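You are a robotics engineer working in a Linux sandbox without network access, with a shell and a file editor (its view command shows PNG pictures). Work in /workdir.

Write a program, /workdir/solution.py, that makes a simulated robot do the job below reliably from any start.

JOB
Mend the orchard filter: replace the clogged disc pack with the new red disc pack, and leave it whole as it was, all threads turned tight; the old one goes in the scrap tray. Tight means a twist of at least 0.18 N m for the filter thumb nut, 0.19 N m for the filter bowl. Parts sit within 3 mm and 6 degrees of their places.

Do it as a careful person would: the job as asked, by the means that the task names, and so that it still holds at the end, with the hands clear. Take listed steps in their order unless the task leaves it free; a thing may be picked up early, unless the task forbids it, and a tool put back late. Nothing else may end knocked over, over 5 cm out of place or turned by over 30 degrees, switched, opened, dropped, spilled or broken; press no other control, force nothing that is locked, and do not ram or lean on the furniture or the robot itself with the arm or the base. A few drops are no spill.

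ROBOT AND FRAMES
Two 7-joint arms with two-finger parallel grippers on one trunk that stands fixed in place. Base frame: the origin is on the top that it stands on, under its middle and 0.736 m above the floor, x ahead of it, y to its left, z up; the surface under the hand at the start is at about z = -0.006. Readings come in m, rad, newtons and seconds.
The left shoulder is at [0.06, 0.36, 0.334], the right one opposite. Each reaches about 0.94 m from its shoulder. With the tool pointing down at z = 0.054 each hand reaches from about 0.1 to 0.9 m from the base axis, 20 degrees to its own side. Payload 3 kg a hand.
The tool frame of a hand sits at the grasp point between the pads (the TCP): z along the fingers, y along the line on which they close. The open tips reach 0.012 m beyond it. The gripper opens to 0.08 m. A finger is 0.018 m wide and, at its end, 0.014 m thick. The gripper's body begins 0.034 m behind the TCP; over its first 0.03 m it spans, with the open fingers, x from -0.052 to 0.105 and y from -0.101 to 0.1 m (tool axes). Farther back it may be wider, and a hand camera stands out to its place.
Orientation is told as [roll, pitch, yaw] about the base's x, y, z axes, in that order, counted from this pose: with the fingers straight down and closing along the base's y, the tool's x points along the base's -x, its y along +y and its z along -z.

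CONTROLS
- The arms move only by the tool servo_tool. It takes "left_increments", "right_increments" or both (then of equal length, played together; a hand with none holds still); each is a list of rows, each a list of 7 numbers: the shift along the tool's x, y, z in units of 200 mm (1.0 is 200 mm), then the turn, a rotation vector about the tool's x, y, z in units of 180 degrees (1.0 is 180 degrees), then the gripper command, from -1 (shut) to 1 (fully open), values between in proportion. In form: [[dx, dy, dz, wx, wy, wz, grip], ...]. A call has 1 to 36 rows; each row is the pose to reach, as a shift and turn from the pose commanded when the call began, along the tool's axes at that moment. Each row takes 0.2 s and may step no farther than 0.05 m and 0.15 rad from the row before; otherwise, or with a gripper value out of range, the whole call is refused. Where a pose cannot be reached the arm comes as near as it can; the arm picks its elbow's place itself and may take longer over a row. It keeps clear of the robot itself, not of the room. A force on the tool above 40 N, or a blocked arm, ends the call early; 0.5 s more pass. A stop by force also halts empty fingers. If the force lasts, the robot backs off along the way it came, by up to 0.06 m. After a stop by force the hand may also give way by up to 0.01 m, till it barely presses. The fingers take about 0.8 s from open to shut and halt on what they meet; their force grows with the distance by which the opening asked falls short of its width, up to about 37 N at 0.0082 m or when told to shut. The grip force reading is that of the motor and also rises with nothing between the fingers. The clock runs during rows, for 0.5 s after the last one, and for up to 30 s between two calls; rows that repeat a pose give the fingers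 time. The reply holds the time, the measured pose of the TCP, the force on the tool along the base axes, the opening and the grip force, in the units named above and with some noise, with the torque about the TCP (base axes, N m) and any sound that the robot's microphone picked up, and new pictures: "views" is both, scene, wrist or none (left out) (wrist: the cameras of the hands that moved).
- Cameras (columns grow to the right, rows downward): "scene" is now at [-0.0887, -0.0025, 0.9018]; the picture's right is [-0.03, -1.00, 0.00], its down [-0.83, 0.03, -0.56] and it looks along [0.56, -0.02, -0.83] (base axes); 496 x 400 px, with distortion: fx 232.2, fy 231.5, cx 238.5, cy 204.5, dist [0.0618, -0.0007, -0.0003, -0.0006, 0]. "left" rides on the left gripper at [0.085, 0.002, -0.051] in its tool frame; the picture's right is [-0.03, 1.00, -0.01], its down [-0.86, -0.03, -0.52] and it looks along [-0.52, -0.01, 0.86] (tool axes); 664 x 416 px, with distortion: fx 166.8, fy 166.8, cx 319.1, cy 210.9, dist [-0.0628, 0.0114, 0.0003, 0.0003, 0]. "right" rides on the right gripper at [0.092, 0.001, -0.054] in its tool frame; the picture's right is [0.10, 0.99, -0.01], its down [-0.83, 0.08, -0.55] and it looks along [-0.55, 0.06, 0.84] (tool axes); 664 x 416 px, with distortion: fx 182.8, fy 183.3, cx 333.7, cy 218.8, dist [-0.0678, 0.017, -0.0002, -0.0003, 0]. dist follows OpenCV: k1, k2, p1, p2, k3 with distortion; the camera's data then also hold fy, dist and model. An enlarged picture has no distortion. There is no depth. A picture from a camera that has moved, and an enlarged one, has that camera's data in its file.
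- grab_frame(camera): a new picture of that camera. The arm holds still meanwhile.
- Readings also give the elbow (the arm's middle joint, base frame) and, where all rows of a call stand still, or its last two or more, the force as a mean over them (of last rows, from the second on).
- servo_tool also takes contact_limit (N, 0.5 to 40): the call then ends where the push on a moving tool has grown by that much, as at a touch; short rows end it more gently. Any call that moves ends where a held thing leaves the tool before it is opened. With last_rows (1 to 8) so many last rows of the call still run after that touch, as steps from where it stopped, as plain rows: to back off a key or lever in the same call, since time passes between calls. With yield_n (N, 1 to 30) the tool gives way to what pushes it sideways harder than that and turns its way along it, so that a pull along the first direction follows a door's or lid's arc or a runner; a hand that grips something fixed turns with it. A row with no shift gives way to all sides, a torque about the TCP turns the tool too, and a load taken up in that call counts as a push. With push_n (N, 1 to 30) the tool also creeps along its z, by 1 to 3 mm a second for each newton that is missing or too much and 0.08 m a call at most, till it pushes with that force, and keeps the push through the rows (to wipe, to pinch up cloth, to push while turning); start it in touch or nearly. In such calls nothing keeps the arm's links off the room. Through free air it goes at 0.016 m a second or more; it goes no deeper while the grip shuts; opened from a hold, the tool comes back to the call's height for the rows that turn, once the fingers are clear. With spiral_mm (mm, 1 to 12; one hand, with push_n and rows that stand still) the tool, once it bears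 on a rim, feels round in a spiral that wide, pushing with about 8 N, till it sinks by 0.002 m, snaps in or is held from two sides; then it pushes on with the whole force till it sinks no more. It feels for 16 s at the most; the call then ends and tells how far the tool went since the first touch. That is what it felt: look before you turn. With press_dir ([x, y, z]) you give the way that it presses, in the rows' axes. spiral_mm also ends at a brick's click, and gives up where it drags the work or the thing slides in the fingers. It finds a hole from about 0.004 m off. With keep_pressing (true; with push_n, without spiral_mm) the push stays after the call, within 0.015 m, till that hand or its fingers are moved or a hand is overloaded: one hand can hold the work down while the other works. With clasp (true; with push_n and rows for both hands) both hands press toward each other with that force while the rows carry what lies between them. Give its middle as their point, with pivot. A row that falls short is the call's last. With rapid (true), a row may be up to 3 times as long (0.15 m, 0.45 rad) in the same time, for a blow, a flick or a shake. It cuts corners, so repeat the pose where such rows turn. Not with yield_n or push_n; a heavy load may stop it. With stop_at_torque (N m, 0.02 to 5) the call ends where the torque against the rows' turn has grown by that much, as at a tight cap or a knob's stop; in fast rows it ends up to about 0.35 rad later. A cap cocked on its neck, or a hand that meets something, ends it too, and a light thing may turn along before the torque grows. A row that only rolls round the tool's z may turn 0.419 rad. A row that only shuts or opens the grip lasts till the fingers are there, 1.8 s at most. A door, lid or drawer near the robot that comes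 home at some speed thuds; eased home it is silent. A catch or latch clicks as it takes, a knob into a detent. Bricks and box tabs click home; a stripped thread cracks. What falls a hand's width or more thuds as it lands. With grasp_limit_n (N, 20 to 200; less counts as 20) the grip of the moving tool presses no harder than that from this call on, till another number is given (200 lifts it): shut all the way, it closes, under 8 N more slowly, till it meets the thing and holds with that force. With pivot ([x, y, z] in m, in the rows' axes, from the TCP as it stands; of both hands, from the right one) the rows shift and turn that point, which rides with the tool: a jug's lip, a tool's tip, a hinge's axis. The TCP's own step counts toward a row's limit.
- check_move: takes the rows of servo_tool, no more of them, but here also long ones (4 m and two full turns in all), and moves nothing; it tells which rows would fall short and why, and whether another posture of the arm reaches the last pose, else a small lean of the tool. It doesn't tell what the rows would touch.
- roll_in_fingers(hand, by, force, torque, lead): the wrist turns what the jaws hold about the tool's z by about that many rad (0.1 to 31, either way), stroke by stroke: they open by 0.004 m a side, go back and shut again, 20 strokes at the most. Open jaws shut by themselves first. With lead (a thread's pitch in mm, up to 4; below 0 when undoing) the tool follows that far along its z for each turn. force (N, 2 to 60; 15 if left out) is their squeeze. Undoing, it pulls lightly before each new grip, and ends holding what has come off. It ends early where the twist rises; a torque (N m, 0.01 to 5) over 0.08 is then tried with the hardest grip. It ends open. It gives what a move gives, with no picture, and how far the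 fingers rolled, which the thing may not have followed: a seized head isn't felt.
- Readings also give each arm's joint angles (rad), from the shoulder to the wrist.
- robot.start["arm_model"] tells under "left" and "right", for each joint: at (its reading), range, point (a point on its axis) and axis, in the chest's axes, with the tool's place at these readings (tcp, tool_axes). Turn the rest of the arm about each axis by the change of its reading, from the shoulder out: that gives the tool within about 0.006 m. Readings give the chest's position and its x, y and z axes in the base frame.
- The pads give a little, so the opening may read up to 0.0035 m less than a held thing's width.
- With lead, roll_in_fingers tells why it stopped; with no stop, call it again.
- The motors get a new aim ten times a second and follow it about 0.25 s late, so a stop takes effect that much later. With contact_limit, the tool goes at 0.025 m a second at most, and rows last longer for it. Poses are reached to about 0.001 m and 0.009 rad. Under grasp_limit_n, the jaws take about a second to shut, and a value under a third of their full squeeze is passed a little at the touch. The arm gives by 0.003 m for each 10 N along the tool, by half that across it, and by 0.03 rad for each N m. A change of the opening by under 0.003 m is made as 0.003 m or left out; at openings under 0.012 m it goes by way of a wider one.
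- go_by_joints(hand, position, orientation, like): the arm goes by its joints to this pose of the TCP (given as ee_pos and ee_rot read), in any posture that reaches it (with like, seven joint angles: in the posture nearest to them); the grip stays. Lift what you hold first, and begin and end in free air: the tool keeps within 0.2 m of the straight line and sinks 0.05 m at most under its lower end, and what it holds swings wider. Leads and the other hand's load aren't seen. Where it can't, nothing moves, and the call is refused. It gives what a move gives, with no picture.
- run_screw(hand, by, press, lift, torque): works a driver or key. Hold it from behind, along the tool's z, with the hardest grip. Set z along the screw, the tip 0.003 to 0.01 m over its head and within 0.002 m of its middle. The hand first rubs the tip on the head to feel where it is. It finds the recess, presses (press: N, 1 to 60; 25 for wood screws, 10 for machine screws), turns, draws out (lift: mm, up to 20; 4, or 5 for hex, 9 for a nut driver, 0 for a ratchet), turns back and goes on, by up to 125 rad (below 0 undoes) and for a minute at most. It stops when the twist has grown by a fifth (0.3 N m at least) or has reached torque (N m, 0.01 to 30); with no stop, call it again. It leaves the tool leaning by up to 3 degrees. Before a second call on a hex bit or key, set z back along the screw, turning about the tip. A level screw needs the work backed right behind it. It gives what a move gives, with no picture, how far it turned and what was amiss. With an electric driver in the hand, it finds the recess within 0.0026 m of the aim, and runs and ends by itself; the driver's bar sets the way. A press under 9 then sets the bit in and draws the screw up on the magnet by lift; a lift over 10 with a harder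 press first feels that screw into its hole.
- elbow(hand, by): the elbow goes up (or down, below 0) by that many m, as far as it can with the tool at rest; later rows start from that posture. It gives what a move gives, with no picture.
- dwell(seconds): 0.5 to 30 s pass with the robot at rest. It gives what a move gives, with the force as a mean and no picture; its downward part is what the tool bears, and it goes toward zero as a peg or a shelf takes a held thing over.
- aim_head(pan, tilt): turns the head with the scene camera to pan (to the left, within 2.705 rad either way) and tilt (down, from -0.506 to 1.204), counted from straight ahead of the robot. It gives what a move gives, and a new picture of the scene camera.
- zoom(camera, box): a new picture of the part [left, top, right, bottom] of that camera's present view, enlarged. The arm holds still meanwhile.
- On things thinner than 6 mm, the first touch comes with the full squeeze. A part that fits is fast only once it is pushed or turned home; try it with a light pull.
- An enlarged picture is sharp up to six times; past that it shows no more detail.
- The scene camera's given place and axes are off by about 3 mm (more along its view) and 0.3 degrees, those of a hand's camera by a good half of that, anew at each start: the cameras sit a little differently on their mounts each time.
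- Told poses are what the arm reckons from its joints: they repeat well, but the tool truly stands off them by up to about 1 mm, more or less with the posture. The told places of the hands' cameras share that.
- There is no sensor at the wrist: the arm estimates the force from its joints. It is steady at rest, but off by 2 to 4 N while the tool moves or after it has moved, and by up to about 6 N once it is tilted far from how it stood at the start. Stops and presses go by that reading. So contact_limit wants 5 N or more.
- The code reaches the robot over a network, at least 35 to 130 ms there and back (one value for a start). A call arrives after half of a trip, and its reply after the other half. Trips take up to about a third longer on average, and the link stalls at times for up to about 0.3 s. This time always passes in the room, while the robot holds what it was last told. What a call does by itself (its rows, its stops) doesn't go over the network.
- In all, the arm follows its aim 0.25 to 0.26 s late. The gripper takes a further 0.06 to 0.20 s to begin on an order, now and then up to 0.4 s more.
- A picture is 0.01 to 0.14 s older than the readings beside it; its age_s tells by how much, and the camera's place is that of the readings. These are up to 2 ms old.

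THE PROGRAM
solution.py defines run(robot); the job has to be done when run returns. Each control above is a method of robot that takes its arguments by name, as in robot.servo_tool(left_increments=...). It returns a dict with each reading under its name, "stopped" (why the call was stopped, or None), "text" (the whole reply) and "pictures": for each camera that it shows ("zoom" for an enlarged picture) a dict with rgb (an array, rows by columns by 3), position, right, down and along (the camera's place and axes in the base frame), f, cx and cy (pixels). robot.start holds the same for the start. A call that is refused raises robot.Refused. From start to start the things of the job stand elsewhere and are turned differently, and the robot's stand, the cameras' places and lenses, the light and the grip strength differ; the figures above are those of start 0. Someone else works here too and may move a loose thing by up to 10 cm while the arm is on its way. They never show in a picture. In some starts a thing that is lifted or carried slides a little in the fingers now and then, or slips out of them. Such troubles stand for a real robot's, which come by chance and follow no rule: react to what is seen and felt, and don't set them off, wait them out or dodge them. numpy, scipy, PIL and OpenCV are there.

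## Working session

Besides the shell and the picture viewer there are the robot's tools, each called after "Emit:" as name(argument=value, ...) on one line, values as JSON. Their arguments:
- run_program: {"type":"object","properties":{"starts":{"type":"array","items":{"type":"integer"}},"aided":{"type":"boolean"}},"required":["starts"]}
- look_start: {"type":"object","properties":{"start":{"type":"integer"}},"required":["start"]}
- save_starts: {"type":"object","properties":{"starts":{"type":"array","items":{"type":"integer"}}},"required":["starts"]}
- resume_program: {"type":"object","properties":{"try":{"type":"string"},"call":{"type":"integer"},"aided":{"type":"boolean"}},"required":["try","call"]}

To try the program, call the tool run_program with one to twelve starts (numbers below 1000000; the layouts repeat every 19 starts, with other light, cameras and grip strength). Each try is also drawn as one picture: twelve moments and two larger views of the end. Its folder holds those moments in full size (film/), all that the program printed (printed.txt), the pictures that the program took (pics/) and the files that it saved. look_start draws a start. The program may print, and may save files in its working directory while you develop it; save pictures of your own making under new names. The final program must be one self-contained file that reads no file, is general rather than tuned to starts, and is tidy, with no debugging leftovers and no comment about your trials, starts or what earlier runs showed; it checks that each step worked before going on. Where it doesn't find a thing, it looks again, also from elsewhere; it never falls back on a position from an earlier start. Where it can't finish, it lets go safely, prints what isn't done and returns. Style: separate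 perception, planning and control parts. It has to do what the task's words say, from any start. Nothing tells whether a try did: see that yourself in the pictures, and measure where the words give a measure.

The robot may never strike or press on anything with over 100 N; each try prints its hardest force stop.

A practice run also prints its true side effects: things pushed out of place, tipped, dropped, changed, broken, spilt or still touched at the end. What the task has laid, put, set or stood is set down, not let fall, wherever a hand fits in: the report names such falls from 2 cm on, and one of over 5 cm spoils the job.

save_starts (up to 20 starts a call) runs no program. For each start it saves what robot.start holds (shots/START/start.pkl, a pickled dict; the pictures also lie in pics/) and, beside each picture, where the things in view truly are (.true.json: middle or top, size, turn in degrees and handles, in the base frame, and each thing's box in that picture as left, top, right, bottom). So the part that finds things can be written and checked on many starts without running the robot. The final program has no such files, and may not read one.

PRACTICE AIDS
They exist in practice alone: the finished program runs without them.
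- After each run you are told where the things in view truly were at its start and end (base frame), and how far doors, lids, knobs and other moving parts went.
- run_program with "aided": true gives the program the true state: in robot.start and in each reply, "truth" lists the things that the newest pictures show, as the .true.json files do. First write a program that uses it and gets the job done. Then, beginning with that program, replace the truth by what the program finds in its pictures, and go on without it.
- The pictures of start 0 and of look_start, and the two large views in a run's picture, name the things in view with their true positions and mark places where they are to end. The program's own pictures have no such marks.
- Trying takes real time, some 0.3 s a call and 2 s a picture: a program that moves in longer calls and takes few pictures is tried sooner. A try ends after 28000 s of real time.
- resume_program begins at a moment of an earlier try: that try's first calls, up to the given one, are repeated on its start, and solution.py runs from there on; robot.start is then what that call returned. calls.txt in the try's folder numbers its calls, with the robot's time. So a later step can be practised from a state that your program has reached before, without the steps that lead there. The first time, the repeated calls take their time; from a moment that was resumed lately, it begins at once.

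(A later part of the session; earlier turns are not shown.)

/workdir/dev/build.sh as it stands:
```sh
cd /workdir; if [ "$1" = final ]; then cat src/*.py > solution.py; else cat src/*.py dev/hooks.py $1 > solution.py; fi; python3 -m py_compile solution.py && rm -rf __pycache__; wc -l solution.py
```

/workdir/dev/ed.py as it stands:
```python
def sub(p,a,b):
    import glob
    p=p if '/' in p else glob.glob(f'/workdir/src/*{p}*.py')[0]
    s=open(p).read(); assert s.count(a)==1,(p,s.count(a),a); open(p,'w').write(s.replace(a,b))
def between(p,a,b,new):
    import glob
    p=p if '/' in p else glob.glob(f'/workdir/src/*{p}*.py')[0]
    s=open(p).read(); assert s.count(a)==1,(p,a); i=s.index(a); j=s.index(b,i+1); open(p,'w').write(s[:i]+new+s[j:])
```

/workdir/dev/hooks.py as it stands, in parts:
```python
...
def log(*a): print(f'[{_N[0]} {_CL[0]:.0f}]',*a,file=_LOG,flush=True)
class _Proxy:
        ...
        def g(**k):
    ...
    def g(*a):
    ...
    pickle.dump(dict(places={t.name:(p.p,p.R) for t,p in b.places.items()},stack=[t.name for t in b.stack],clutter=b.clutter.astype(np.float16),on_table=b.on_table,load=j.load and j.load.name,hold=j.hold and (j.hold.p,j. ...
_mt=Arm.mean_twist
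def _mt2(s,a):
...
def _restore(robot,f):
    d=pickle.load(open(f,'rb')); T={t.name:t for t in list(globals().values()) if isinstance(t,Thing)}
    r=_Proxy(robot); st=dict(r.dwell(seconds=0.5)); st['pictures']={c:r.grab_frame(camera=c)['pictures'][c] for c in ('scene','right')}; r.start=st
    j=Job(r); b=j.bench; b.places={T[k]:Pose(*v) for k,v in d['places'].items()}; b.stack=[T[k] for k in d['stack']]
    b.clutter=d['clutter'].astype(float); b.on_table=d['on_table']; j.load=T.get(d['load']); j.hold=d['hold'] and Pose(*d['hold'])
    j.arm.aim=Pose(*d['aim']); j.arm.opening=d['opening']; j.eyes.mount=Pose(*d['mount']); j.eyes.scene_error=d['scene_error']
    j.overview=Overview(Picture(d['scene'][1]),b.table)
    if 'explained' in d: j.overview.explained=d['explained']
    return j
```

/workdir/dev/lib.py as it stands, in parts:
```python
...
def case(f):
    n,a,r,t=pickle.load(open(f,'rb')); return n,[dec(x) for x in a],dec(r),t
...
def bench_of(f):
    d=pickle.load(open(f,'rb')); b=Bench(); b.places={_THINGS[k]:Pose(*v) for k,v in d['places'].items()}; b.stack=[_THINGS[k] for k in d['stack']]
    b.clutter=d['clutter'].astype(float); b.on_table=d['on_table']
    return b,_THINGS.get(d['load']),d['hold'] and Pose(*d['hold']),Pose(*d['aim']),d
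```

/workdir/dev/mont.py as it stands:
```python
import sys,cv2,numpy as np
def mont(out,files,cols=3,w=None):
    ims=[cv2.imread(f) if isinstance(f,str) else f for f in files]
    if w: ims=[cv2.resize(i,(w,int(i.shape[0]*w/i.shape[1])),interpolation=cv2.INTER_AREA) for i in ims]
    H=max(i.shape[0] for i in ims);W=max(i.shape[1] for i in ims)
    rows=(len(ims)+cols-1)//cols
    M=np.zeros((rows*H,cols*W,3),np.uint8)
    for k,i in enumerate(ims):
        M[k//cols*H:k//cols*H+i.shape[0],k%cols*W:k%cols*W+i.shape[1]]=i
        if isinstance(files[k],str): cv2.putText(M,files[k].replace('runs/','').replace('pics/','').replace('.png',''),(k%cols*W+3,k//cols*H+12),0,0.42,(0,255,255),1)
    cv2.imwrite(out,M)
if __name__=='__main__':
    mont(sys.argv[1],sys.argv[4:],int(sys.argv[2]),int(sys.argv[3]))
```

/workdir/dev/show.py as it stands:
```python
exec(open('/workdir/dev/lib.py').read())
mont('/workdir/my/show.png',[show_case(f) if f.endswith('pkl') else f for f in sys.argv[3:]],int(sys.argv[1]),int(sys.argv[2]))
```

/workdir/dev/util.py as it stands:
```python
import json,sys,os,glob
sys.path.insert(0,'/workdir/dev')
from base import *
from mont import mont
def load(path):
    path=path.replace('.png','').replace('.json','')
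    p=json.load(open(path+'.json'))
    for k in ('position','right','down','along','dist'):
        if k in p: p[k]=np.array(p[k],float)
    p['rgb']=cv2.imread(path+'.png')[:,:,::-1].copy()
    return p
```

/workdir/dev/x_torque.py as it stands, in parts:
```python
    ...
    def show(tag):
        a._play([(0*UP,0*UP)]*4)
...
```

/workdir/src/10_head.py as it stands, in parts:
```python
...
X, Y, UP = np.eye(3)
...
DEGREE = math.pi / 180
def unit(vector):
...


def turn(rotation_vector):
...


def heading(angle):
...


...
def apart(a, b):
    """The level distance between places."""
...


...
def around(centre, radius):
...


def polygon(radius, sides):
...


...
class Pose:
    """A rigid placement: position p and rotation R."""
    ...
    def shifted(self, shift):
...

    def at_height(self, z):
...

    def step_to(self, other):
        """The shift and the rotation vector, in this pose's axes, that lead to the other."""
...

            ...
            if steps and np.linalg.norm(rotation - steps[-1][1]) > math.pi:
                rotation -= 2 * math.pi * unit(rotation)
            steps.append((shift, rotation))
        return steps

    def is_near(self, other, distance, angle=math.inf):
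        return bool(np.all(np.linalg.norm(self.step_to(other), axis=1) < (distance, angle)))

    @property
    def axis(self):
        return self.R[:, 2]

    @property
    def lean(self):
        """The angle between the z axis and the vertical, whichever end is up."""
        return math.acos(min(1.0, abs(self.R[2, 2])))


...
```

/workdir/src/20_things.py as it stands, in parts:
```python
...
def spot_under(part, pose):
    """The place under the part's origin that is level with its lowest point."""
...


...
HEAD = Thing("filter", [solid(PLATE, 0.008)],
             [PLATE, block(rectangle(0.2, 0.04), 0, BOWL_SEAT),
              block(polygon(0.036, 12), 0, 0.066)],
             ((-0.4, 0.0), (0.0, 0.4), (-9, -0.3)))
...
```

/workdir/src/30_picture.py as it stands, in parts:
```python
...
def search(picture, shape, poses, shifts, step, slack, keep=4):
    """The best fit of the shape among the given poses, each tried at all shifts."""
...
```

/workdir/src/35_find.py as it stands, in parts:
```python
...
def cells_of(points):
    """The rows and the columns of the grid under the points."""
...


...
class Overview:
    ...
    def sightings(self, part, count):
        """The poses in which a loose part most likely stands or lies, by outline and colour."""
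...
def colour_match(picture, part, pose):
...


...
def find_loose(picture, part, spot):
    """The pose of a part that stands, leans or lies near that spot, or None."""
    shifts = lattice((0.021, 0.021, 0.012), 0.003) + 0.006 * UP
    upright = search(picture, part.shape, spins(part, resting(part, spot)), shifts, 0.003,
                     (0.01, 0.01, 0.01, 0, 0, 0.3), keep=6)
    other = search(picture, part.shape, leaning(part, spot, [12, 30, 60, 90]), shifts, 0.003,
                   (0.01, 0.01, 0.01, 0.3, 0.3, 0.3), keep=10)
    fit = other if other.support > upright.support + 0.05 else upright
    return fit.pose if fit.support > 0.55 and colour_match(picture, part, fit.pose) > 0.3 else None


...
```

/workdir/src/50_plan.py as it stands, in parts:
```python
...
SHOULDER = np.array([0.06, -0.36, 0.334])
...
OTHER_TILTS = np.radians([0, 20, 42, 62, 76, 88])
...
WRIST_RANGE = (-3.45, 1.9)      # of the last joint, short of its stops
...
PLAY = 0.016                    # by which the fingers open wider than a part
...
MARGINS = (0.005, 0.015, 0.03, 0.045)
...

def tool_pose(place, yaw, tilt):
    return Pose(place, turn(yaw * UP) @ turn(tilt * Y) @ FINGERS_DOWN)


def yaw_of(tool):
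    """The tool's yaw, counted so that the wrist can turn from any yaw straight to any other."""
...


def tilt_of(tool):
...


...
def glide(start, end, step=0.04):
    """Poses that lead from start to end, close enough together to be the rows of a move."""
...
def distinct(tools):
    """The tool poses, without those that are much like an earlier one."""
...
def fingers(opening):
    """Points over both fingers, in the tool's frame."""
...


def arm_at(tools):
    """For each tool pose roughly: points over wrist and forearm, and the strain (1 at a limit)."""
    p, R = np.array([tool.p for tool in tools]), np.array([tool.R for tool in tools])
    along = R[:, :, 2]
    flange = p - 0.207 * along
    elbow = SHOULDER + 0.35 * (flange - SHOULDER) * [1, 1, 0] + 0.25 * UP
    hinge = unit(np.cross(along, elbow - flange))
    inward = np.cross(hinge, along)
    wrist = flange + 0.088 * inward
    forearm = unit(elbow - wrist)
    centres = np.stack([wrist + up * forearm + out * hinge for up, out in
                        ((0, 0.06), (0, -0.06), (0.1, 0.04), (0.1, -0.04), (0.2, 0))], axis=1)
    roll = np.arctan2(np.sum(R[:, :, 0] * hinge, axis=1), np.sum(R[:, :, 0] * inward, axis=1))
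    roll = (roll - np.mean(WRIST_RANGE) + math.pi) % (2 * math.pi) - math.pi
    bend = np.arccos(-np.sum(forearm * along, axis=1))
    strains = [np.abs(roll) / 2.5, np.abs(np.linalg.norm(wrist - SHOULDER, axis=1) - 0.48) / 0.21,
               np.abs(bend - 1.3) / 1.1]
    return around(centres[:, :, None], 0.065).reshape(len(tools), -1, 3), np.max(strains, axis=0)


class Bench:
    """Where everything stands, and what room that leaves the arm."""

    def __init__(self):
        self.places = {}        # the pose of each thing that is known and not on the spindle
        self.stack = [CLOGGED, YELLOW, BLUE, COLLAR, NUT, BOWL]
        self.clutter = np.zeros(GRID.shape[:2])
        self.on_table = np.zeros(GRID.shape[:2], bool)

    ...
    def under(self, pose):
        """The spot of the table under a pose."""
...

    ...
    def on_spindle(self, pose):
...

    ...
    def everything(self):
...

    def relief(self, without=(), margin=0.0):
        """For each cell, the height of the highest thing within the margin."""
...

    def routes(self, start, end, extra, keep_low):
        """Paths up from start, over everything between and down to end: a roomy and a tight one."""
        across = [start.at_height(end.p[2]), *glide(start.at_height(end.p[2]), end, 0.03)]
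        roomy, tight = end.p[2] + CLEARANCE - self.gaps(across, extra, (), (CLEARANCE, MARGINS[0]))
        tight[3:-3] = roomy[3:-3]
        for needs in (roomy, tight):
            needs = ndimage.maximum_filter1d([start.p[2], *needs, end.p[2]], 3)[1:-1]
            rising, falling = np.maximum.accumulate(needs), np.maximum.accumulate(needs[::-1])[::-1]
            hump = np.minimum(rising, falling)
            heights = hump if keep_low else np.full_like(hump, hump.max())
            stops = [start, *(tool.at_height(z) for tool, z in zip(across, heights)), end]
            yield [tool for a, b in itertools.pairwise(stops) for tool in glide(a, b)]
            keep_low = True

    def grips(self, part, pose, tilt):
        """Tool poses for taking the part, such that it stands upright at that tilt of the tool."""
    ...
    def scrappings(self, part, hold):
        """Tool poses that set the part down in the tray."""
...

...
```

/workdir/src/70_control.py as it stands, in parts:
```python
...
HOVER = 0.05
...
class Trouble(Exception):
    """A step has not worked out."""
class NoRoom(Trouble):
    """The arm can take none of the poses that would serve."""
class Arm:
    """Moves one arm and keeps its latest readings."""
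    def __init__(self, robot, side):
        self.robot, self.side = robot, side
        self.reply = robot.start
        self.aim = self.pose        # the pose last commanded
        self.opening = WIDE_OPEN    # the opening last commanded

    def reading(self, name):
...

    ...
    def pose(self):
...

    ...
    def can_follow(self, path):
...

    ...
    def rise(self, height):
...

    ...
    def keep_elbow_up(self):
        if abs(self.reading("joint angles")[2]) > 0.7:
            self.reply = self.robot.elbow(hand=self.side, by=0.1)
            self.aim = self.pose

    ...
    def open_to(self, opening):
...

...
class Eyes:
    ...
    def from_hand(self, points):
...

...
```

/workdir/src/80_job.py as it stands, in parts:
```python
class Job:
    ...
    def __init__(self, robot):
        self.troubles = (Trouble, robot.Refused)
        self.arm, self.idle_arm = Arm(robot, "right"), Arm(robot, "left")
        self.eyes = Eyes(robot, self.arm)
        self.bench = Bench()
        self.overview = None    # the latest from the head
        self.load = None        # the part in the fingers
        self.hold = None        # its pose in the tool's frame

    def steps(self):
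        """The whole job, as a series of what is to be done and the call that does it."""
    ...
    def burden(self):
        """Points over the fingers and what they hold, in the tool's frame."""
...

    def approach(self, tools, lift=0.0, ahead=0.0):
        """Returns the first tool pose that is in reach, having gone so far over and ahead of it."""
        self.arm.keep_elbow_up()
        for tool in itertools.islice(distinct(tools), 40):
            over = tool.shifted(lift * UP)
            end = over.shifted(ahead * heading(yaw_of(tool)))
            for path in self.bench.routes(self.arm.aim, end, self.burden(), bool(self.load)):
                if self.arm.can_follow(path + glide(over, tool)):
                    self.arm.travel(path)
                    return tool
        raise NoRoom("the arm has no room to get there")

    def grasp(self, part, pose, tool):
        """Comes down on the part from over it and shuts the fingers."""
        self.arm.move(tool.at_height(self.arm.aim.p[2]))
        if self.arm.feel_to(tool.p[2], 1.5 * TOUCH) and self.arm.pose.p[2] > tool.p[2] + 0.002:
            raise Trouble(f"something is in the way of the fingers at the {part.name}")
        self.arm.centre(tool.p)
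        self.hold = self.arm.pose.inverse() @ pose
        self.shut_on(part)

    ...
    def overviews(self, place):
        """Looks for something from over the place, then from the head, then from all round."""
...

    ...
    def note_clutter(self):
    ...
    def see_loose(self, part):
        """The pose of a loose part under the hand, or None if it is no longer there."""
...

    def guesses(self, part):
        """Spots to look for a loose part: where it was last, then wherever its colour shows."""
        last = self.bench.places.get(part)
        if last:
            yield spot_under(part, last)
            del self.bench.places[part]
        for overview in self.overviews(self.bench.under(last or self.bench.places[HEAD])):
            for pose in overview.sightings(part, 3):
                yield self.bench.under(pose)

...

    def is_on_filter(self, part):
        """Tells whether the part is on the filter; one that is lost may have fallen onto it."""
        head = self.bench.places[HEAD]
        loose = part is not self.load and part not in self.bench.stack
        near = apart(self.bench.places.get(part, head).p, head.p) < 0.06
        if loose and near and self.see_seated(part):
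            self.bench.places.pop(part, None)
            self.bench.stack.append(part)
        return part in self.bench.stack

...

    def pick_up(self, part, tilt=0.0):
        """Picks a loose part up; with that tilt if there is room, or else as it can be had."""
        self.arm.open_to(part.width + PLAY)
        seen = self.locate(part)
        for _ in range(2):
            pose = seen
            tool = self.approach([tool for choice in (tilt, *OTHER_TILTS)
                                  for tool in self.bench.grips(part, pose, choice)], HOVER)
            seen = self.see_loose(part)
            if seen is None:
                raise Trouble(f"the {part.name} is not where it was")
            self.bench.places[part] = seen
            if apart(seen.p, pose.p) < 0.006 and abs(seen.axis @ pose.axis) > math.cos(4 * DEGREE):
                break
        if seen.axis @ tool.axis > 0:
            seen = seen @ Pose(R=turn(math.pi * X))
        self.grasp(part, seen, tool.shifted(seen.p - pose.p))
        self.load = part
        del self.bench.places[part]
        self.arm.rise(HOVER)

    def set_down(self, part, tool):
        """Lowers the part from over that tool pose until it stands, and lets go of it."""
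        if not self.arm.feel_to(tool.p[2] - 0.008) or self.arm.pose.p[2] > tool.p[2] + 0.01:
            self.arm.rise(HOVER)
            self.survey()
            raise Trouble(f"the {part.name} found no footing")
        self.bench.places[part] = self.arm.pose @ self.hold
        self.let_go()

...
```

```bash
cd /workdir
echo == 21; sed -n '/discard/,$p' runs/032_start21/dev.log | cut -c1-210 | head -16; echo == 54; grep -B4 -A4 TROUBLE runs/032_start54/dev.log | cut -c1-210; echo == 20; sed -n '/install bowl/,$p' runs/032_start20/dev.log | grep -E "find_|TROUBLE|  at" | cut -c1-150 | head -14; echo == 42;  sed -n '/remove bowl/,/park bowl/p' runs/032_start42/dev.log | grep -v check: | cut -c1-150 | head -40
```

```text
== 21
[171 294] discard
[171 294] take_off clogged disc pack
[175 303]    at [519. -46.  86.] yaw 120 tilt 42 gaps [25. 25. 25. 15.] q [ 0.4  0.4  0.4  2.  -0.9  1.2 -0.7]
[177 304]    find_upright clogged disc pack [0.98] off [ 0.1 -0.6  0.3] lean 0.0 ERR [ 0.3 -0.9  0.1] lean 0.0/0 0.1s
[186 320]    find_held clogged disc pack [0.81] hold [-5.9  0.   5.9] tilt 42.1 (was [-5.2  0.2  5.8] 42.1) ERR [ 0.1 -0.1  0.5] lean 0.1/0 0.1s
[188 325]     servo_tool the right forearm leant on something, up to 94 N|hardest press of base, trunk or arm so far: 83 N|stopped in row 21 (right hand): the arm was blocked (forearm on something outside); the
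[188 325] TROUBLE the arm was held up
[188 325] discard
[189 325]     servo_tool hardest press of base, trunk or arm so far: 83 N z 107.3 F [-1.  -0.5  1.2] Tz -0.02 w 0.0411
[190 325]    find_held clogged disc pack [0.8] hold [-6.  0.  6.] tilt 42.2 (was [-5.9  0.   5.9] 42.1) ERR [ 0.  -0.7 -0.2] lean 1.5/2 0.1s
[192 327]     servo_tool the right forearm leant on something, up to 50 N|hardest press of base, trunk or arm so far: 83 N|stopped in row 3 (right hand): the arm was blocked; the commanded pose is now the measu
[192 327] TROUBLE the arm was held up
[192 327] discard
[193 328]     servo_tool the right forearm leant on something, up to 5 N|hardest press of base, trunk or arm so far: 83 N z 109.4 F [-1.2 -0.2  0.8] Tz -0.02 w 0.0411
[194 328]    find_held clogged disc pack [0.81] hold [-6.  0.  6.] tilt 42.2 (was [-6.  0.  6.] 42.2) ERR [ 0.4  0.  -0.1] lean 1.1/1 0.1s
[196 329]     servo_tool the right forearm leant on something, up to 29 N|hardest press of base, trunk or arm so far: 83 N|stopped in row 3 (right hand): the arm was blocked (forearm on something outside); the 
== 54
[599 853]     mean twist 0.607 gf 41
[604 858]    at [415. -22. 191.] yaw 45 tilt 0 gaps [139. 131. 131. 112.] q [ 0.3 -0.2  0.4  2.3  0.1  1.  -0.1]
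[606 859]    find_upright bowl [0.97] off [-0.1 -0.1 -4.8] lean 0.0 ERR [-0.4 -0.3 -0. ] lean 0.0/0 0.1s
[606 859] survey
[609 865] TROUBLE the arm was held up
[609 865] survey
[611 867]    at [ 400. -600.  420.] yaw 0 tilt 0 gaps [169. 169. 169. 169.] q [-0.2 -0.5 -0.4  2.3 -0.2  1.3 -0.5]
[612 867] finish
[614 875]    at [ 400. -600.  420.] yaw 0 tilt 0 gaps [169. 169. 169. 169.] q [-0.2 -0.5 -0.4  2.3 -0.2  1.3 -0.5]
== 20
[475 718]    at [ 661. -432.  229.] yaw 90 tilt 30 gaps [165. 148. 130. 130.] q [-0.2  0.4  0.4  1.9 -0.7  1.1 -1. ]
[477 719]    find_loose bowl [0.88, 0.63] off [  0.1  -0.9 129.2] lean 0.0 ERR [-0.2 -0.9 -0.9] lean 0.0/0 5.8s
[479 729]    at [ 661. -483.  135.] yaw 0 tilt 0 gaps [30. 30. 30. 30.] q [-0.4  0.4  0.2  2.  -0.1  0.8 -0.1]
[481 730]    find_loose bowl [0.87, 0.53] off [ -0.    0.5 130.6] lean 0.0 ERR [-0.2 -0.5 -0.3] lean 0.0/0 5.9s
[490 746]    find_held bowl [0.83] hold [-0.4  0.   6. ] tilt 0.2 (was [-0.3  0.   6. ] 0.2) ERR [-0.2  0.3 -0.3] lean 0.0/0 0.1s
[492 747] TROUBLE a part slipped out of the fingers
[497 754]    at [ 634. -339.  229.] yaw 90 tilt 30 gaps [165. 165. 149. 131.] q [-0.   0.3  0.4  1.9 -0.7  1.2 -0.9]
[499 755]    find_loose bowl [0.46, 0.64] off [  8.3  12.1 151.6] lean 32.0 ERR [-5.9 34.2 30.6] lean 32.0/0 5.7s
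[501 763]    at [ 642. -374.  156.] yaw 97 tilt 32 gaps [17. 17.  6.  5.] q [-0.2  0.3  0.3  2.1 -0.8  1.  -1.1]
[503 764]    find_loose bowl [0.18, 0.35] NONE 5.8s
[503 764] TROUBLE the bowl is not where it was
[507 774]    at [ 642. -327.  255.] yaw 90 tilt 30 gaps [163. 159. 128. 125.] q [ 0.   0.3  0.4  1.8 -0.6  1.3 -0.9]
[509 774]    find_loose bowl [0.5, 0.7] off [  3.3   6.3 138. ] lean 27.5 ERR [-10.1  44.6  40.6] lean 27.5/0 5.7s
[511 782]    at [ 646. -368.  169.] yaw 83 tilt 27 gaps [19. 19.  9.  9.] q [-0.2  0.3  0.3  2.  -0.6  1.1 -1. ]
== 42
[20 35] remove bowl
[20 35] take_off bowl
[24 47]    at [593. -45. 184.] yaw 45 tilt 0 gaps [159. 159. 159. 159.] q [ 0.4  0.2  0.2  1.8 -0.1  1.1 -0.2]
[26 48]    find_upright bowl [0.97] off [ 0.  -0.  -4.4] lean 0.0 ERR [ 0.6 -0.2 -1.5] lean 0.0/0 0.1s
[30 57] unscrew bowl
[40 78]     servo_tool stopped in row 2 (right hand): TOUCH z 190.6 F [ 0.6 -0.2 -1.4] Tz 0.15 w 0.0309
[46 89]     servo_tool stopped in row 2 (right hand): TOUCH z 192.5 F [-0.3  0.1 -1.9] Tz 0.09 w 0.0309
[53 101]     servo_tool stopped in row 3 (right hand): TOUCH z 201.9 F [1.1 0.7 0. ] Tz 0.27 w 0.0306
[53 101] TROUBLE the bowl did not come up freely
[55 103] remove bowl
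[55 103] take_off bowl
[57 105] elbow     elbow [ 0.1  0.3  0.5  1.9 -0.2  1.  -3.3] None
[60 112]    at [593. -45. 184.] yaw 45 tilt 0 gaps [159. 159. 159. 159.] q [ 0.4  0.2  0.2  1.8 -0.1  1.1 -0.2]
[62 113]    find_upright bowl [0.98] off [-0.2  0.2  5.3] lean 0.0 ERR [ 0.5  0.  -0.9] lean 0.0/0 0.1s
[70 125] unscrew bowl
[72 129]     servo_tool stopped in row 2 (right hand): TOUCH z 194.8 F [ 0.4  0.6 -0.8] Tz -0.25 w 0.0309
[78 140]     servo_tool stopped in row 2 (right hand): TOUCH z 197.5 F [ 1.   1.  -0.7] Tz -0.12 w 0.0307
[84 151]     servo_tool stopped in row 2 (right hand): TOUCH z 199.8 F [ 0.   0.4 -0.4] Tz -0.24 w 0.0307
[90 162]     servo_tool stopped in row 2 (right hand): TOUCH z 202.8 F [ 0.2 -0.2 -0.9] Tz 0.15 w 0.0302
[94 168] TROUBLE the bowl does not come off
[96 171] remove bowl
[96 171] take_off bowl
[99 176]    at [592. -45. 184.] yaw 45 tilt 0 gaps [159. 159. 159. 159.] q [ 0.4  0.2  0.1  1.8 -0.   1.1 -0.2]
[101 177]    find_upright bowl [0.92] off [-0.7 -0.8  4.9] lean 0.0 ERR [-0.2  0.2 -1.2] lean 0.0/0 0.1s
[106 186] unscrew bowl
[111 196]    find_held bowl [0.85] hold [-0.1 -0.2  5.4] tilt -0.0 (was [-0.3 -0.   5.8] 0.2) ERR [-0.3  0.5 -0.3] lean 0.2/0 0.1s
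[111 196] park bowl
```

```bash
cd /workdir && ls runs/032_start42 | grep -v pkl; sed -n '50,54p;71,73p' runs/032_start42/calls.txt | cut -c1-200; ls runs/032_start21/film; grep "188 325" runs/032_start21/dev.log | head -1 | cut -c200-; grep -l "leant" runs/02[3-9]*/dev.log runs/03*/dev.log; python3 dev/show.py 3 560 runs/032_start21/film/$(ls runs/032_start21/film | sed -n 11p) runs/032_start42/f062_find_upright.pkl runs/032_start20/f509_find_loose.pkl
```

```text
calls.txt
dev.log
film
film.png
pics
printed.txt
solution.py
50 95.4 s servo_tool
51 98.6 s servo_tool
52 99.8 s servo_tool
53 101.0 s servo_tool
54 102.0 s servo_tool
71 128.0 s servo_tool
72 129.1 s servo_tool
73 129.9 s servo_tool
00_0s.png
01_23s.png
02_44s.png
03_70s.png
04_88s.png
05_112s.png
06_133s.png
07_168s.png
08_199s.png
09_249s.png
10_295s.png
11_358s.png
tside); the commanded pose z 106.3 F [-3.5 -0.1 -0.6] Tz -0.19 w 0.0411
runs/032_start21/dev.log
```

View /workdir/my/show.png

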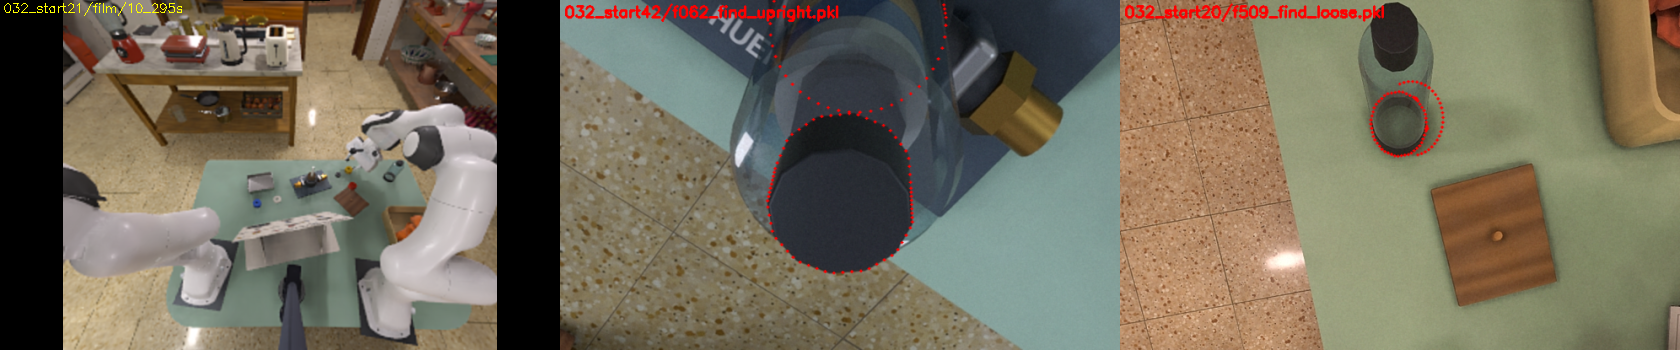

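```bash
cd /workdir && cat > solution.py <<'EOF'
def run(robot):
    s=robot.start
    print({k:v for k,v in s.items() if k in('right_ee_pos','right_ee_rot','right_joint angles','right_elbow')})
    robot.grab_frame(camera='scene')
EOF
python3 - <<'EOF'
import pickle,numpy as np
np.set_printoptions(precision=3,suppress=True)
m=pickle.load(open('/workdir/shots/21/start.pkl','rb'))['arm_model']; print(m.keys()); print(m['right'])
EOF
```

```text
dict_keys(['left', 'right'])
{'at': [0.00541, 0.23702, -0.00646, 1.60919, 0.00157, 1.29503, -0.00122], 'range': [[-2.86234, 2.86234], [-1.72788, 1.72788], [-2.86234, 2.86234], [0.10472, 3.03687], [-2.86234, 2.86234], [-0.57596, 3.12414], [-3.64774, 2.07694]], 'point': [[0.06, -0.36, 0.0], [0.06, -0.36, 0.0], [0.1342, -0.3596, 0.3072], [0.2144, -0.3597, 0.2878], [0.6063, -0.36, 0.2628], [0.6063, -0.36, 0.2628], [0.6944, -0.3601, 0.1558]], 'axis': [[0.0, 0.0, 1.0], [-0.0055, 1.0, 0.0], [0.2348, 0.0013, 0.9721], [0.0007, 1.0, -0.0015], [0.9623, -0.0011, -0.2719], [0.0011, 1.0, -0.0001], [0.0003, -0.0001, -1.0]], 'slides': [False, False, False, False, False, False, False], 'tcp': [0.6944, -0.3601, 0.0558], 'tool_axes': [[-1.0, -0.0002, -0.0003], [-0.0002, 1.0, -0.0001], [0.0003, -0.0001, -1.0]]}
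```

Emit:
resume_program(try="032_start21", call=188)

```text
start 21: the program ran to its end; ended at 325 s after 1 calls; force stops 0; side effects: filter clogged is still touched; picture: runs/033_start21/film.png
truly, at the start (base frame, m): filter head middle [0.519, -0.046, 0.077], turned 117.0 degrees; red disc pack middle [0.526, -0.272, 0.016], turned 106.0 degrees; yellow disc pack middle [0.519, -0.046, 0.1], turned 117.0 degrees; blue disc pack middle [0.519, -0.046, 0.122], turned 117.0 degrees; filter collar middle [0.519, -0.046, 0.138], turned 117.0 degrees; filter thumb nut middle [0.519, -0.046, 0.15], turned 117.0 degrees; filter bowl middle [0.519, -0.046, 0.125], turned -150.0 degrees; clogged disc pack middle [0.519, -0.046, 0.078], turned 117.0 degrees; filter scrap top [0.485, 0.227, 0.003], turned 108.0 degrees; scrap tray middle [0.485, 0.227, 0.014], turned 108.0 degrees
truly, at the end (base frame, m): filter head middle [0.52, -0.046, 0.077], turned 117.0 degrees; red disc pack middle [0.526, -0.272, 0.016], turned 106.0 degrees; yellow disc pack middle [0.639, -0.259, 0.01], turned -63.0 degrees; blue disc pack middle [0.358, 0.22, 0.01], turned 132.0 degrees; filter collar middle [0.398, 0.121, 0.004], turned -108.0 degrees; filter thumb nut middle [0.6, -0.199, 0.007], turned 49.0 degrees; filter bowl middle [0.619, -0.48, 0.068], turned 43.0 degrees; clogged disc pack middle [0.499, 0.169, 0.099], turned -113.0 degrees; filter scrap top [0.485, 0.227, 0.003], turned 108.0 degrees; scrap tray middle [0.485, 0.227, 0.014], turned 108.0 degrees; orchard filter leaflet middle [0.203, 0.03, 0.131], turned 109.0 degrees; filter spares board middle [0.44, -0.263, 0.008], turned 44.0 degrees
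{'right_ee_pos': [0.4984, 0.1703, 0.1062], 'right_ee_rot': [0.035, 0.749, -1.899], 'right_joint angles': [0.325, 0.852, 0.442, 1.632, -2.253, -0.143, -1.555], 'right_elbow': [0.321, -0.2349, 0.486]}
```

```bash
cd /workdir && python3 - <<'EOF'
import cv2,glob
im=cv2.imread(sorted(glob.glob('/workdir/runs/033_start21/pics/*scene.png'))[-1]); cv2.imwrite('/workdir/my/show.png',cv2.resize(im[110:290,170:430],None,fx=3,fy=3,interpolation=cv2.INTER_CUBIC))
EOF
```

```text
(no output)
```

View /workdir/my/show.png

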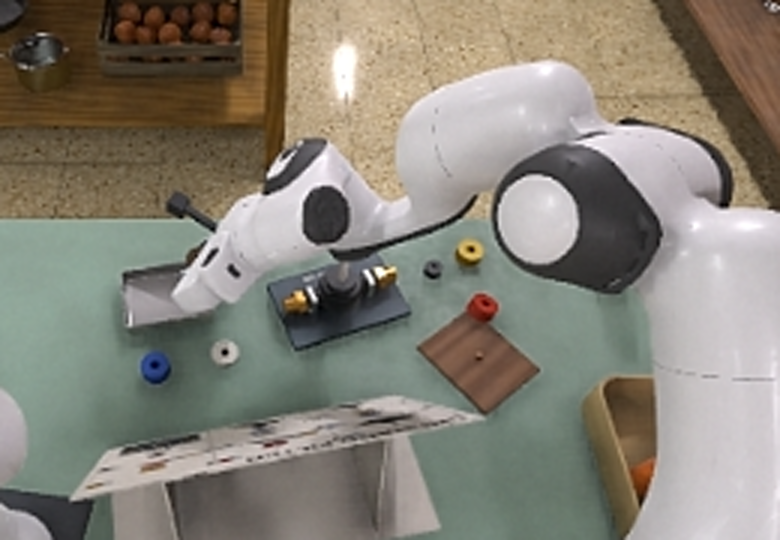

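```bash
cd /workdir && python3 - <<'EOF'
import glob,re,numpy as np
Q=[]
for f in glob.glob('runs/02[478]_*/dev.log')+glob.glob('runs/032_*/dev.log'):
    for l in open(f):
        m=re.search(r' q \[(.*)\]',l)
        if m: Q.append([float(x) for x in m[1].split()])
Q=np.array(Q); print(len(Q)); print(np.percentile(Q,[0,0.2,1,5,50,95,99,99.8,100],axis=0).T)
EOF
cat > /tmp/e.py <<'EOF'
exec(open('/workdir/dev/ed.py').read())
between('plan','def arm_at(tools):','class Bench:','''def forearm_skin(wrist, elbow, hinge):
    """Points over the wrist and forearm, for arrays of wrist and elbow places and wrist axes."""
    along = unit(elbow - wrist)
    centres = np.stack([wrist + up * along + out * hinge for up, out in FOREARM], axis=1)
    return around(centres[:, :, None], 0.065).reshape(len(wrist), -1, 3)


def arm_at(tools):
    """For each tool pose roughly: points over wrist and forearm, and the strain (1 at a limit)."""
    p, R = np.array([tool.p for tool in tools]), np.array([tool.R for tool in tools])
    along = R[:, :, 2]
    flange = p - 0.207 * along
    elbow = SHOULDER + 0.35 * (flange - SHOULDER) * [1, 1, 0] + 0.25 * UP
    hinge = unit(np.cross(along, elbow - flange))
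    inward = np.cross(hinge, along)
    wrist = flange + 0.088 * inward
    roll = np.arctan2(np.sum(R[:, :, 0] * hinge, axis=1), np.sum(R[:, :, 0] * inward, axis=1))
    roll = (roll - np.mean(WRIST_RANGE) + math.pi) % (2 * math.pi) - math.pi
    bend = np.arctan2(*(np.sum((elbow - wrist) * way, axis=1) for way in (inward, -along)))
    strains = [np.abs(roll) / 2.5, np.abs(np.linalg.norm(wrist - SHOULDER, axis=1) - 0.48) / 0.21,
               np.abs(bend - 1.3) / 1.1]
    return forearm_skin(wrist, elbow, hinge), np.max(strains, axis=0)


class Linkage:
    """The joints of an arm, by which its postures along a path are foreseen."""

    def __init__(self, model, chest):
        self.at, self.axes = np.array(model["at"]), np.array(model["axis"])
        self.points = np.add(model["point"], chest)
        self.tool = Pose(np.add(model["tcp"], chest), np.transpose(model["tool_axes"]))

    def posture(self, angles):
        """At these angles: a point on each joint, the axis of each joint, and the tool's pose."""
        link, points, axes = Pose(), [], []
        for point, axis, angle in zip(self.points, self.axes, angles - self.at):
            link = link @ Pose(point, turn(angle * axis)) @ Pose(-point)
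            points.append(link @ point)
            axes.append(link.R @ axis)
        return np.array(points), np.array(axes), link @ self.tool

    def follow(self, angles, path):
        """The angles at each pose of the path, if the joints always turn as little as they can."""
        for goal in path:
            for _ in range(3):
                points, axes, tool = self.posture(angles)
                rates = np.hstack([np.cross(axes, tool.p - points), axes])
                error = np.hstack([tool.R @ step for step in tool.step_to(goal)])
                angles = angles + rates @ np.linalg.solve(rates.T @ rates + 1e-4 * np.eye(6), error)
            yield angles

    def skins(self, series):
        """For each set of angles, points over the wrist and forearm."""
        points, axes, _ = map(np.array, zip(*map(self.posture, series)))
        return forearm_skin(points[:, 5], points[:, 3], axes[:, 5])


''')
sub('plan','''

def tool_pose(''','''# Balls round the forearm: how far up from the wrist and how far out along the wrist's axis.
FOREARM = ((0, 0.06), (0, -0.06), (0.1, 0.05), (0.1, -0.05), (0.2, 0), (0.3, 0), (0.39, 0))


def tool_pose('''.replace('# Balls','\n# Balls',1))
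EOF
python3 /tmp/e.py; cat > dev/t18.py <<'EOF'
exec(open('/workdir/dev/lib.py').read())
np.set_printoptions(precision=2)
st=pickle.load(open('shots/21/start.pkl','rb')); L=Linkage(st['arm_model']['right'],st['chest position'])
print(L.posture(np.array(st['right_joint angles']))[2].p,st['right_ee_pos'])
b,part,hold,aim,d=bench_of('runs/032_start21/b188.pkl')
start=tool_pose([.519,-.046,.086+.1035],120*DEGREE,42*DEGREE); q=list(L.follow(np.array([0.4,0.4,0.4,2,-0.9,1.2,-0.7]),[start]))[0]
T=list(itertools.islice(distinct(b.scrappings(part,hold)),40))
for tool in T[:14]:
    over=tool.shifted(HOVER*UP); path=next(b.routes(start,over,fingers(.042),True))+glide(over,tool); t=time.time(); Q=np.array(list(L.follow(q,path))); S=L.skins(Q); t=time.time()-t
    gap=(S[...,2]-b.relief((),0.005)[cells_of(S)]).min()
    print(tool.p,round(yaw_of(tool)/DEGREE),round(tilt_of(tool)/DEGREE),'strain %.2f'%arm_at([tool])[1][0],Q[-1],'gap %.3f  %.2fs'%(gap,t))
print(list(L.follow(q,glide(start,aim.at_height(start.p[2]))+glide(aim.at_height(start.p[2]),aim)))[-1],'true [0.325, 0.852, 0.442, 1.632, -2.253, -0.143, -1.555]',yaw_of(aim)/DEGREE)
EOF
python3 dev/t18.py
```

```text
2292
[[-2.6    -2.2418 -1.8    -0.3     0.4     1.      1.6     2.7418  2.9   ]
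 [-1.2    -0.7418 -0.6    -0.5     0.3     0.8     0.9     1.0418  1.3   ]
 [-2.1    -1.9    -0.7    -0.5     0.1     0.7     2.4     2.5     2.6   ]
 [ 0.9     1.3     1.4     1.6     2.1     2.5     2.7     2.8     2.9   ]
 [-2.     -1.6418 -1.2    -0.9    -0.2     0.3     0.6     0.9418  1.5   ]
 [-0.3    -0.0418  0.4     0.6     1.      1.4     1.6     1.7418  1.9   ]
 [-3.5    -2.9418 -2.6    -1.7    -0.5     0.6     1.      1.7     1.8   ]]
[ 0.69 -0.36  0.39] [0.6944, -0.3602, 0.3899]
[0.49 0.2  0.02] 270 42 strain 0.84 [ 0.58  1.23  0.17  1.08 -2.26 -0.57 -1.66] gap -0.009  0.02s
[0.47 0.23 0.03] 180 34 strain 0.63 [ 0.66  0.96  0.44  1.57 -1.42  0.8  -1.15] gap 0.122  0.01s
[0.47 0.22 0.03] 210 50 strain 0.93 [ 0.62  0.91  0.39  1.7  -2.2   0.58 -0.88] gap 0.101  0.01s
[0.47 0.23 0.03] 210 34 strain 0.97 [ 0.55  0.95  0.44  1.64 -1.66  0.46 -1.44] gap 0.105  0.01s
[0.48 0.23 0.03] 0 26 strain 1.06 [0.68 1.23 0.36 0.92 0.   1.32 0.86] gap 0.086  0.02s
[0.49 0.23 0.03] 150 26 strain 0.80 [ 0.7   1.06  0.47  1.32 -1.05  1.06 -1.02] gap 0.107  0.01s
[0.49 0.22 0.03] 180 26 strain 0.65 [ 0.57  0.98  0.49  1.55 -1.26  0.76 -1.34] gap 0.132  0.01s
[0.5  0.25 0.03] 180 26 strain 0.72 [ 0.62  1.05  0.5   1.41 -1.22  0.81 -1.39] gap 0.128  0.01s
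[0.48 0.22 0.03] -30 26 strain 0.84 [0.62 1.04 0.32 1.33 0.21 0.93 1.19] gap 0.103  0.02s
[0.5  0.24 0.03] 210 26 strain 0.88 [ 0.48  1.03  0.53  1.54 -1.34  0.52 -1.82] gap 0.104  0.01s
[0.49 0.22 0.03] 120 26 strain 0.99 [ 0.79  1.19  0.44  1.03 -0.83  1.34 -0.72] gap 0.053  0.01s
[0.49 0.23 0.03] 240 26 strain 1.03 [ 0.35  1.08  0.63  1.6  -1.27  0.35 -2.46] gap 0.103  0.02s
[0.47 0.25 0.03] 150 26 strain 0.85 [ 0.75  1.1   0.48  1.26 -1.04  1.11 -1.01] gap 0.081  0.01s
[0.48 0.25 0.03] -30 26 strain 0.95 [0.66 1.13 0.32 1.15 0.18 1.   1.24] gap 0.122  0.02s
[ 0.59  0.77  0.08  1.85 -1.21 -0.36 -2.43] true [0.325, 0.852, 0.442, 1.632, -2.253, -0.143, -1.555] 249.8295577363371
```

```bash
cd /workdir && cat > /tmp/e.py <<'EOF'
exec(open('/workdir/dev/ed.py').read())
sub('plan','''    def routes(self, start''','''    def clears(self, linkage, angles, path):
        """Tells whether along the path the wrist stays bent and the forearm clear of everything.

        Where it starts out short of that, it is enough that it gets no worse.
        """
        series = np.array([angles, *linkage.follow(angles, path)])
        points = linkage.skins(series)
        gaps = np.min(points[..., 2] - self.relief((), MARGINS[0])[cells_of(points)], axis=1)
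        bends = series[:, 5]
        return gaps.min() > min(0, gaps[0] - 0.005) and bends.min() > min(0.25, bends[0] - 0.2)

    def routes(self, start''')
sub('control','''        self.reply = robot.start
''','''        self.reply = robot.start
        self.linkage = Linkage(robot.start["arm_model"][side], robot.start["chest position"])
''')
sub('control','''    @property
    def wrist(self):
        return self.reading("joint angles")[6]
''','''    @property
    def angles(self):
        return np.array(self.reading("joint angles"))

    @property
    def wrist(self):
        return self.angles[6]
''')
sub('control','abs(self.reading("joint angles")[2])','abs(self.angles[2])')
between('job','''        self.arm.keep_elbow_up()
        for tool in itertools''','''    def grasp(self''','''        self.arm.keep_elbow_up()
        choices = list(itertools.islice(distinct(tools), 40))
        choices.sort(key=lambda tool: sum(tool.is_near(other, 0.05, 0.5) for other in self.missed))
        for tool in choices:
            over = tool.shifted(lift * UP)
            end = over.shifted(ahead * heading(yaw_of(tool)))
            for path in self.bench.routes(self.arm.aim, end, self.burden(), bool(self.load)):
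                whole = path + glide(end, over) + glide(over, tool)
                if (self.bench.clears(self.arm.linkage, self.arm.angles, whole)
                        and self.arm.can_follow(whole)):
                    if self.arm.follow(path):
                        return tool
                    self.missed.append(tool)
                    self.arm.rise(HOVER)
                    raise Trouble("the arm was held up")
        raise NoRoom("the arm has no room to get there")

''')
sub('job','''        self.hold = None        # its pose in the tool's frame
''','''        self.hold = None        # its pose in the tool's frame
        self.missed = []        # tool poses that the arm was held up on its way to
''')
between('job','    def guesses(self, part):','    def is_on_filter','''    def see_near(self, part, spot):
        """Goes to look at the spot and returns the pose of the loose part there, or None."""
        views = self.bench.views(spot, part.foot + 0.1, self.burden())
        self.approach(views, ahead=0.04 + 0.4 * part.foot)
        pose = find_loose(self.eyes.from_hand(spot + polygon(part.foot + 0.05, 8)), part, spot)
        return pose if pose and not self.bench.on_spindle(pose) else None

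    def guesses(self, part):
        """Spots to look for a loose part: where it was last, then wherever it seems to show."""
        last = self.bench.places.get(part)
        if last:
            yield spot_under(part, last)
        for overview in self.overviews(self.bench.under(last or self.bench.places[HEAD])):
            for pose in overview.sightings(part, 3):
                yield self.bench.under(pose)

''')
between('job','    def pick_up(self, part','    def set_down(','''    def reach_for(self, part, pose, tilt):
        """Goes over a loose part, with that tilt if there is room, and looks at it once more.

        Returns the tool pose for taking it, or None if it is not there.
        """
        for _ in range(2):
            planned = self.bench.places[part] = pose
            self.note_clutter()
            tool = self.approach([tool for choice in (tilt, *OTHER_TILTS)
                                  for tool in self.bench.grips(part, pose, choice)], HOVER)
            pose = self.see_loose(part)
            if pose is None:
                return None
            if apart(pose.p, planned.p) < 0.006 and abs(pose.axis @ planned.axis) > math.cos(0.07):
                break
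        self.bench.places[part] = pose @ Pose(R=turn(math.pi * X * (pose.axis @ tool.axis > 0)))
        return tool.shifted(pose.p - planned.p)

    def seek(self, part, tilt):
        """Finds a loose part and goes over it. Returns the tool pose for taking it."""
        for spot in self.guesses(part):
            with suppress(NoRoom):
                pose = self.see_near(part, spot)
                if pose and (tool := self.reach_for(part, pose, tilt)):
                    return tool
            self.bench.places.pop(part, None)
        raise NoRoom(f"the {part.name} is not to be found within reach")

    def pick_up(self, part, tilt=0.0):
        self.arm.open_to(part.width + PLAY)
        tool = self.seek(part, tilt)
        self.grasp(part, self.bench.places[part], tool)
        self.load = part
        del self.bench.places[part]
        self.arm.rise(HOVER)

''')
sub('find','fit.support > 0.55 and colour_match(picture, part, fit.pose) > 0.3','fit.support > 0.55 and colour_match(picture, part, fit.pose) > 0.5')
sub('dev/hooks.py','''_mt=Arm.mean_twist''','''_cl=Bench.clears
def _cl2(s,L,q,path):
    r=_cl(s,L,q,path)
    if not r:
        Q=np.array([q,*L.follow(q,path)]); P=L.skins(Q); g=np.min(P[...,2]-s.relief((),MARGINS[0])[cells_of(P)],axis=1)
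        log('   UNCLEAR yaw %.0f tilt %.0f gap %.3f at %d/%d bend %.2f'%(yaw_of(path[-1])/DEGREE,tilt_of(path[-1])/DEGREE,g.min(),g.argmin(),len(g),Q[:,5].min()))
    return r
Bench.clears=_cl2
_fo=Arm.follow
def _fo2(s,path,**o):
    q=s.angles; r=_fo(s,path,**o)
    if r and len(path)>6 and not o and s.side=='right':
        p=list(s.linkage.follow(q,path))[-1]; A,B=s.linkage.skins([p,s.angles]); e=np.linalg.norm(A-B,axis=1).reshape(len(FOREARM),-1).max(axis=1)
        log('   PRED wrist %.0f mid %.0f elbow %.0f q6 %.2f'%(1000*e[:2].max(),1000*e[4],1000*e[6],p[5]-s.angles[5]))
    return r
Arm.follow=_fo2
_mt=Arm.mean_twist''')
sub('dev/hooks.py',"r.start=st\n","st['arm_model']=pickle.load(open('/workdir/shots/0/start.pkl','rb'))['arm_model']; r.start=st\n")
EOF
python3 /tmp/e.py; awk 'length($0)>100{print FILENAME":"FNR":"$0}' src/*.py; python3 - <<'EOF'
exec(open('/workdir/dev/lib.py').read())
for f in ['runs/032_start20/f499_find_loose.pkl','runs/032_start20/f509_find_loose.pkl']:
    n,a,r,t=case(f); print('false',colour_match(a[0],a[1],r))
print('lying',[round(colour_match(a[0],a[1],r),2) for f in glob.glob('runs/02[67]*/*find_loose.pkl') for n,a,r,t in [case(f)] if r and r.lean>1])
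EOF
cat > dev/x_42.py <<'EOF'
def run(robot):
    r=_Proxy(robot); st=dict(r.dwell(seconds=0.5)); st['arm_model']=pickle.load(open('/workdir/shots/0/start.pkl','rb'))['arm_model']; r.start=st
    a=Arm(r,'right'); a.opening=0
    def tell(w):
        r.grab_frame(camera='right'); print(w,'z %.1f'%(1000*a.pose.p[2]),a.reading('wrist_force'),a.reading('grip_width'),[(_TR[k]['centre'],_TR[k]['tilt'],_TR[k]['yaw']) for k in('filter bowl','filter head') if k in _TR])
    tell('start')
    for k in range(5): a.rise(0.002); tell(k)
EOF
sh dev/build.sh dev/x_42.py
```

```text
false 0.9890811671900314
false 0.9721248632902298
lying [np.float64(1.0), np.float64(0.98), np.float64(1.0), np.float64(1.0), np.float64(1.0), np.float64(1.0), np.float64(1.0), np.float64(0.98), np.float64(1.0), np.float64(1.0), np.float64(1.0), np.float64(1.0), np.float64(1.0), np.float64(1.0), np.float64(0.97), np.float64(1.0), np.float64(1.0), np.float64(1.0), np.float64(1.0), np.float64(1.0), np.float64(1.0), np.float64(1.0), np.float64(1.0), np.float64(0.92), np.float64(1.0), np.float64(1.0), np.float64(1.0), np.float64(1.0), np.float64(1.0), np.float64(1.0), np.float64(1.0), np.float64(1.0), np.float64(1.0), np.float64(1.0), np.float64(1.0), np.float64(1.0), np.float64(0.89), np.float64(1.0)]
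1753 solution.py
```

Emit:
resume_program(try="032_start42", call=51, aided=true)

```text
start 42: the program ran to its end; ended at 104 s after 12 calls; force stops 0; side effects: filter bowl is still touched; picture: runs/034_start42/film.png
truly, at the start (base frame, m): filter head middle [0.592, -0.045, 0.071], turned 101.0 degrees; red disc pack middle [0.506, -0.27, 0.01], turned 92.0 degrees; yellow disc pack middle [0.592, -0.045, 0.094], turned 101.0 degrees; blue disc pack middle [0.592, -0.045, 0.116], turned 101.0 degrees; filter collar middle [0.592, -0.045, 0.132], turned 101.0 degrees; filter thumb nut middle [0.592, -0.045, 0.146], turned -54.0 degrees; filter bowl middle [0.592, -0.045, 0.119], turned 101.0 degrees; clogged disc pack middle [0.592, -0.045, 0.072], turned 101.0 degrees; filter scrap top [0.461, 0.184, -0.003], turned 111.0 degrees; scrap tray middle [0.461, 0.184, 0.008], turned 111.0 degrees
truly, at the end (base frame, m): filter head middle [0.592, -0.045, 0.071], turned 101.0 degrees; red disc pack middle [0.506, -0.27, 0.01], turned 92.0 degrees; yellow disc pack middle [0.592, -0.045, 0.094], turned 101.0 degrees; blue disc pack middle [0.593, -0.045, 0.116], turned 101.0 degrees; filter collar middle [0.593, -0.045, 0.132], turned 101.0 degrees; filter thumb nut middle [0.592, -0.045, 0.146], turned -54.0 degrees; filter bowl middle [0.592, -0.045, 0.134], turned 6.0 degrees; clogged disc pack middle [0.592, -0.045, 0.072], turned 101.0 degrees; filter scrap top [0.461, 0.184, -0.003], turned 111.0 degrees; filter spares board middle [0.587, -0.242, 0.002], turned 144.0 degrees; scrap tray middle [0.461, 0.184, 0.008], turned 111.0 degrees; orchard filter leaflet middle [0.216, -0.068, 0.126], turned 97.0 degrees
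start z 194.9 [-0.1, -0.1, -0.4] 0.031 [([0.593, -0.045, 0.13], 0, 11.0), ([0.592, -0.045, 0.071], 0, 101.0)]
0 z 197.2 [0.6, 1.5, -1.0] 0.031 [([0.593, -0.045, 0.132], 1, 11.0), ([0.592, -0.045, 0.071], 0, 101.0)]
1 z 199.0 [0.3, 0.6, -0.2] 0.0321 [([0.592, -0.045, 0.128], 0, 6.0), ([0.592, -0.045, 0.071], 0, 101.0)]
2 z 201.0 [0.7, -0.1, -1.5] 0.0307 [([0.593, -0.045, 0.13], 0, 6.0), ([0.592, -0.045, 0.071], 0, 101.0)]
3 z 203.1 [0.2, -0.2, -1.3] 0.0307 [([0.593, -0.045, 0.131], 0, 6.0), ([0.592, -0.045, 0.071], 0, 101.0)]
4 z 205.1 [-0.1, 0.6, -1.8] 0.0307 [([0.592, -0.045, 0.134], 0, 6.0), ([0.592, -0.045, 0.071], 0, 101.0)]
```

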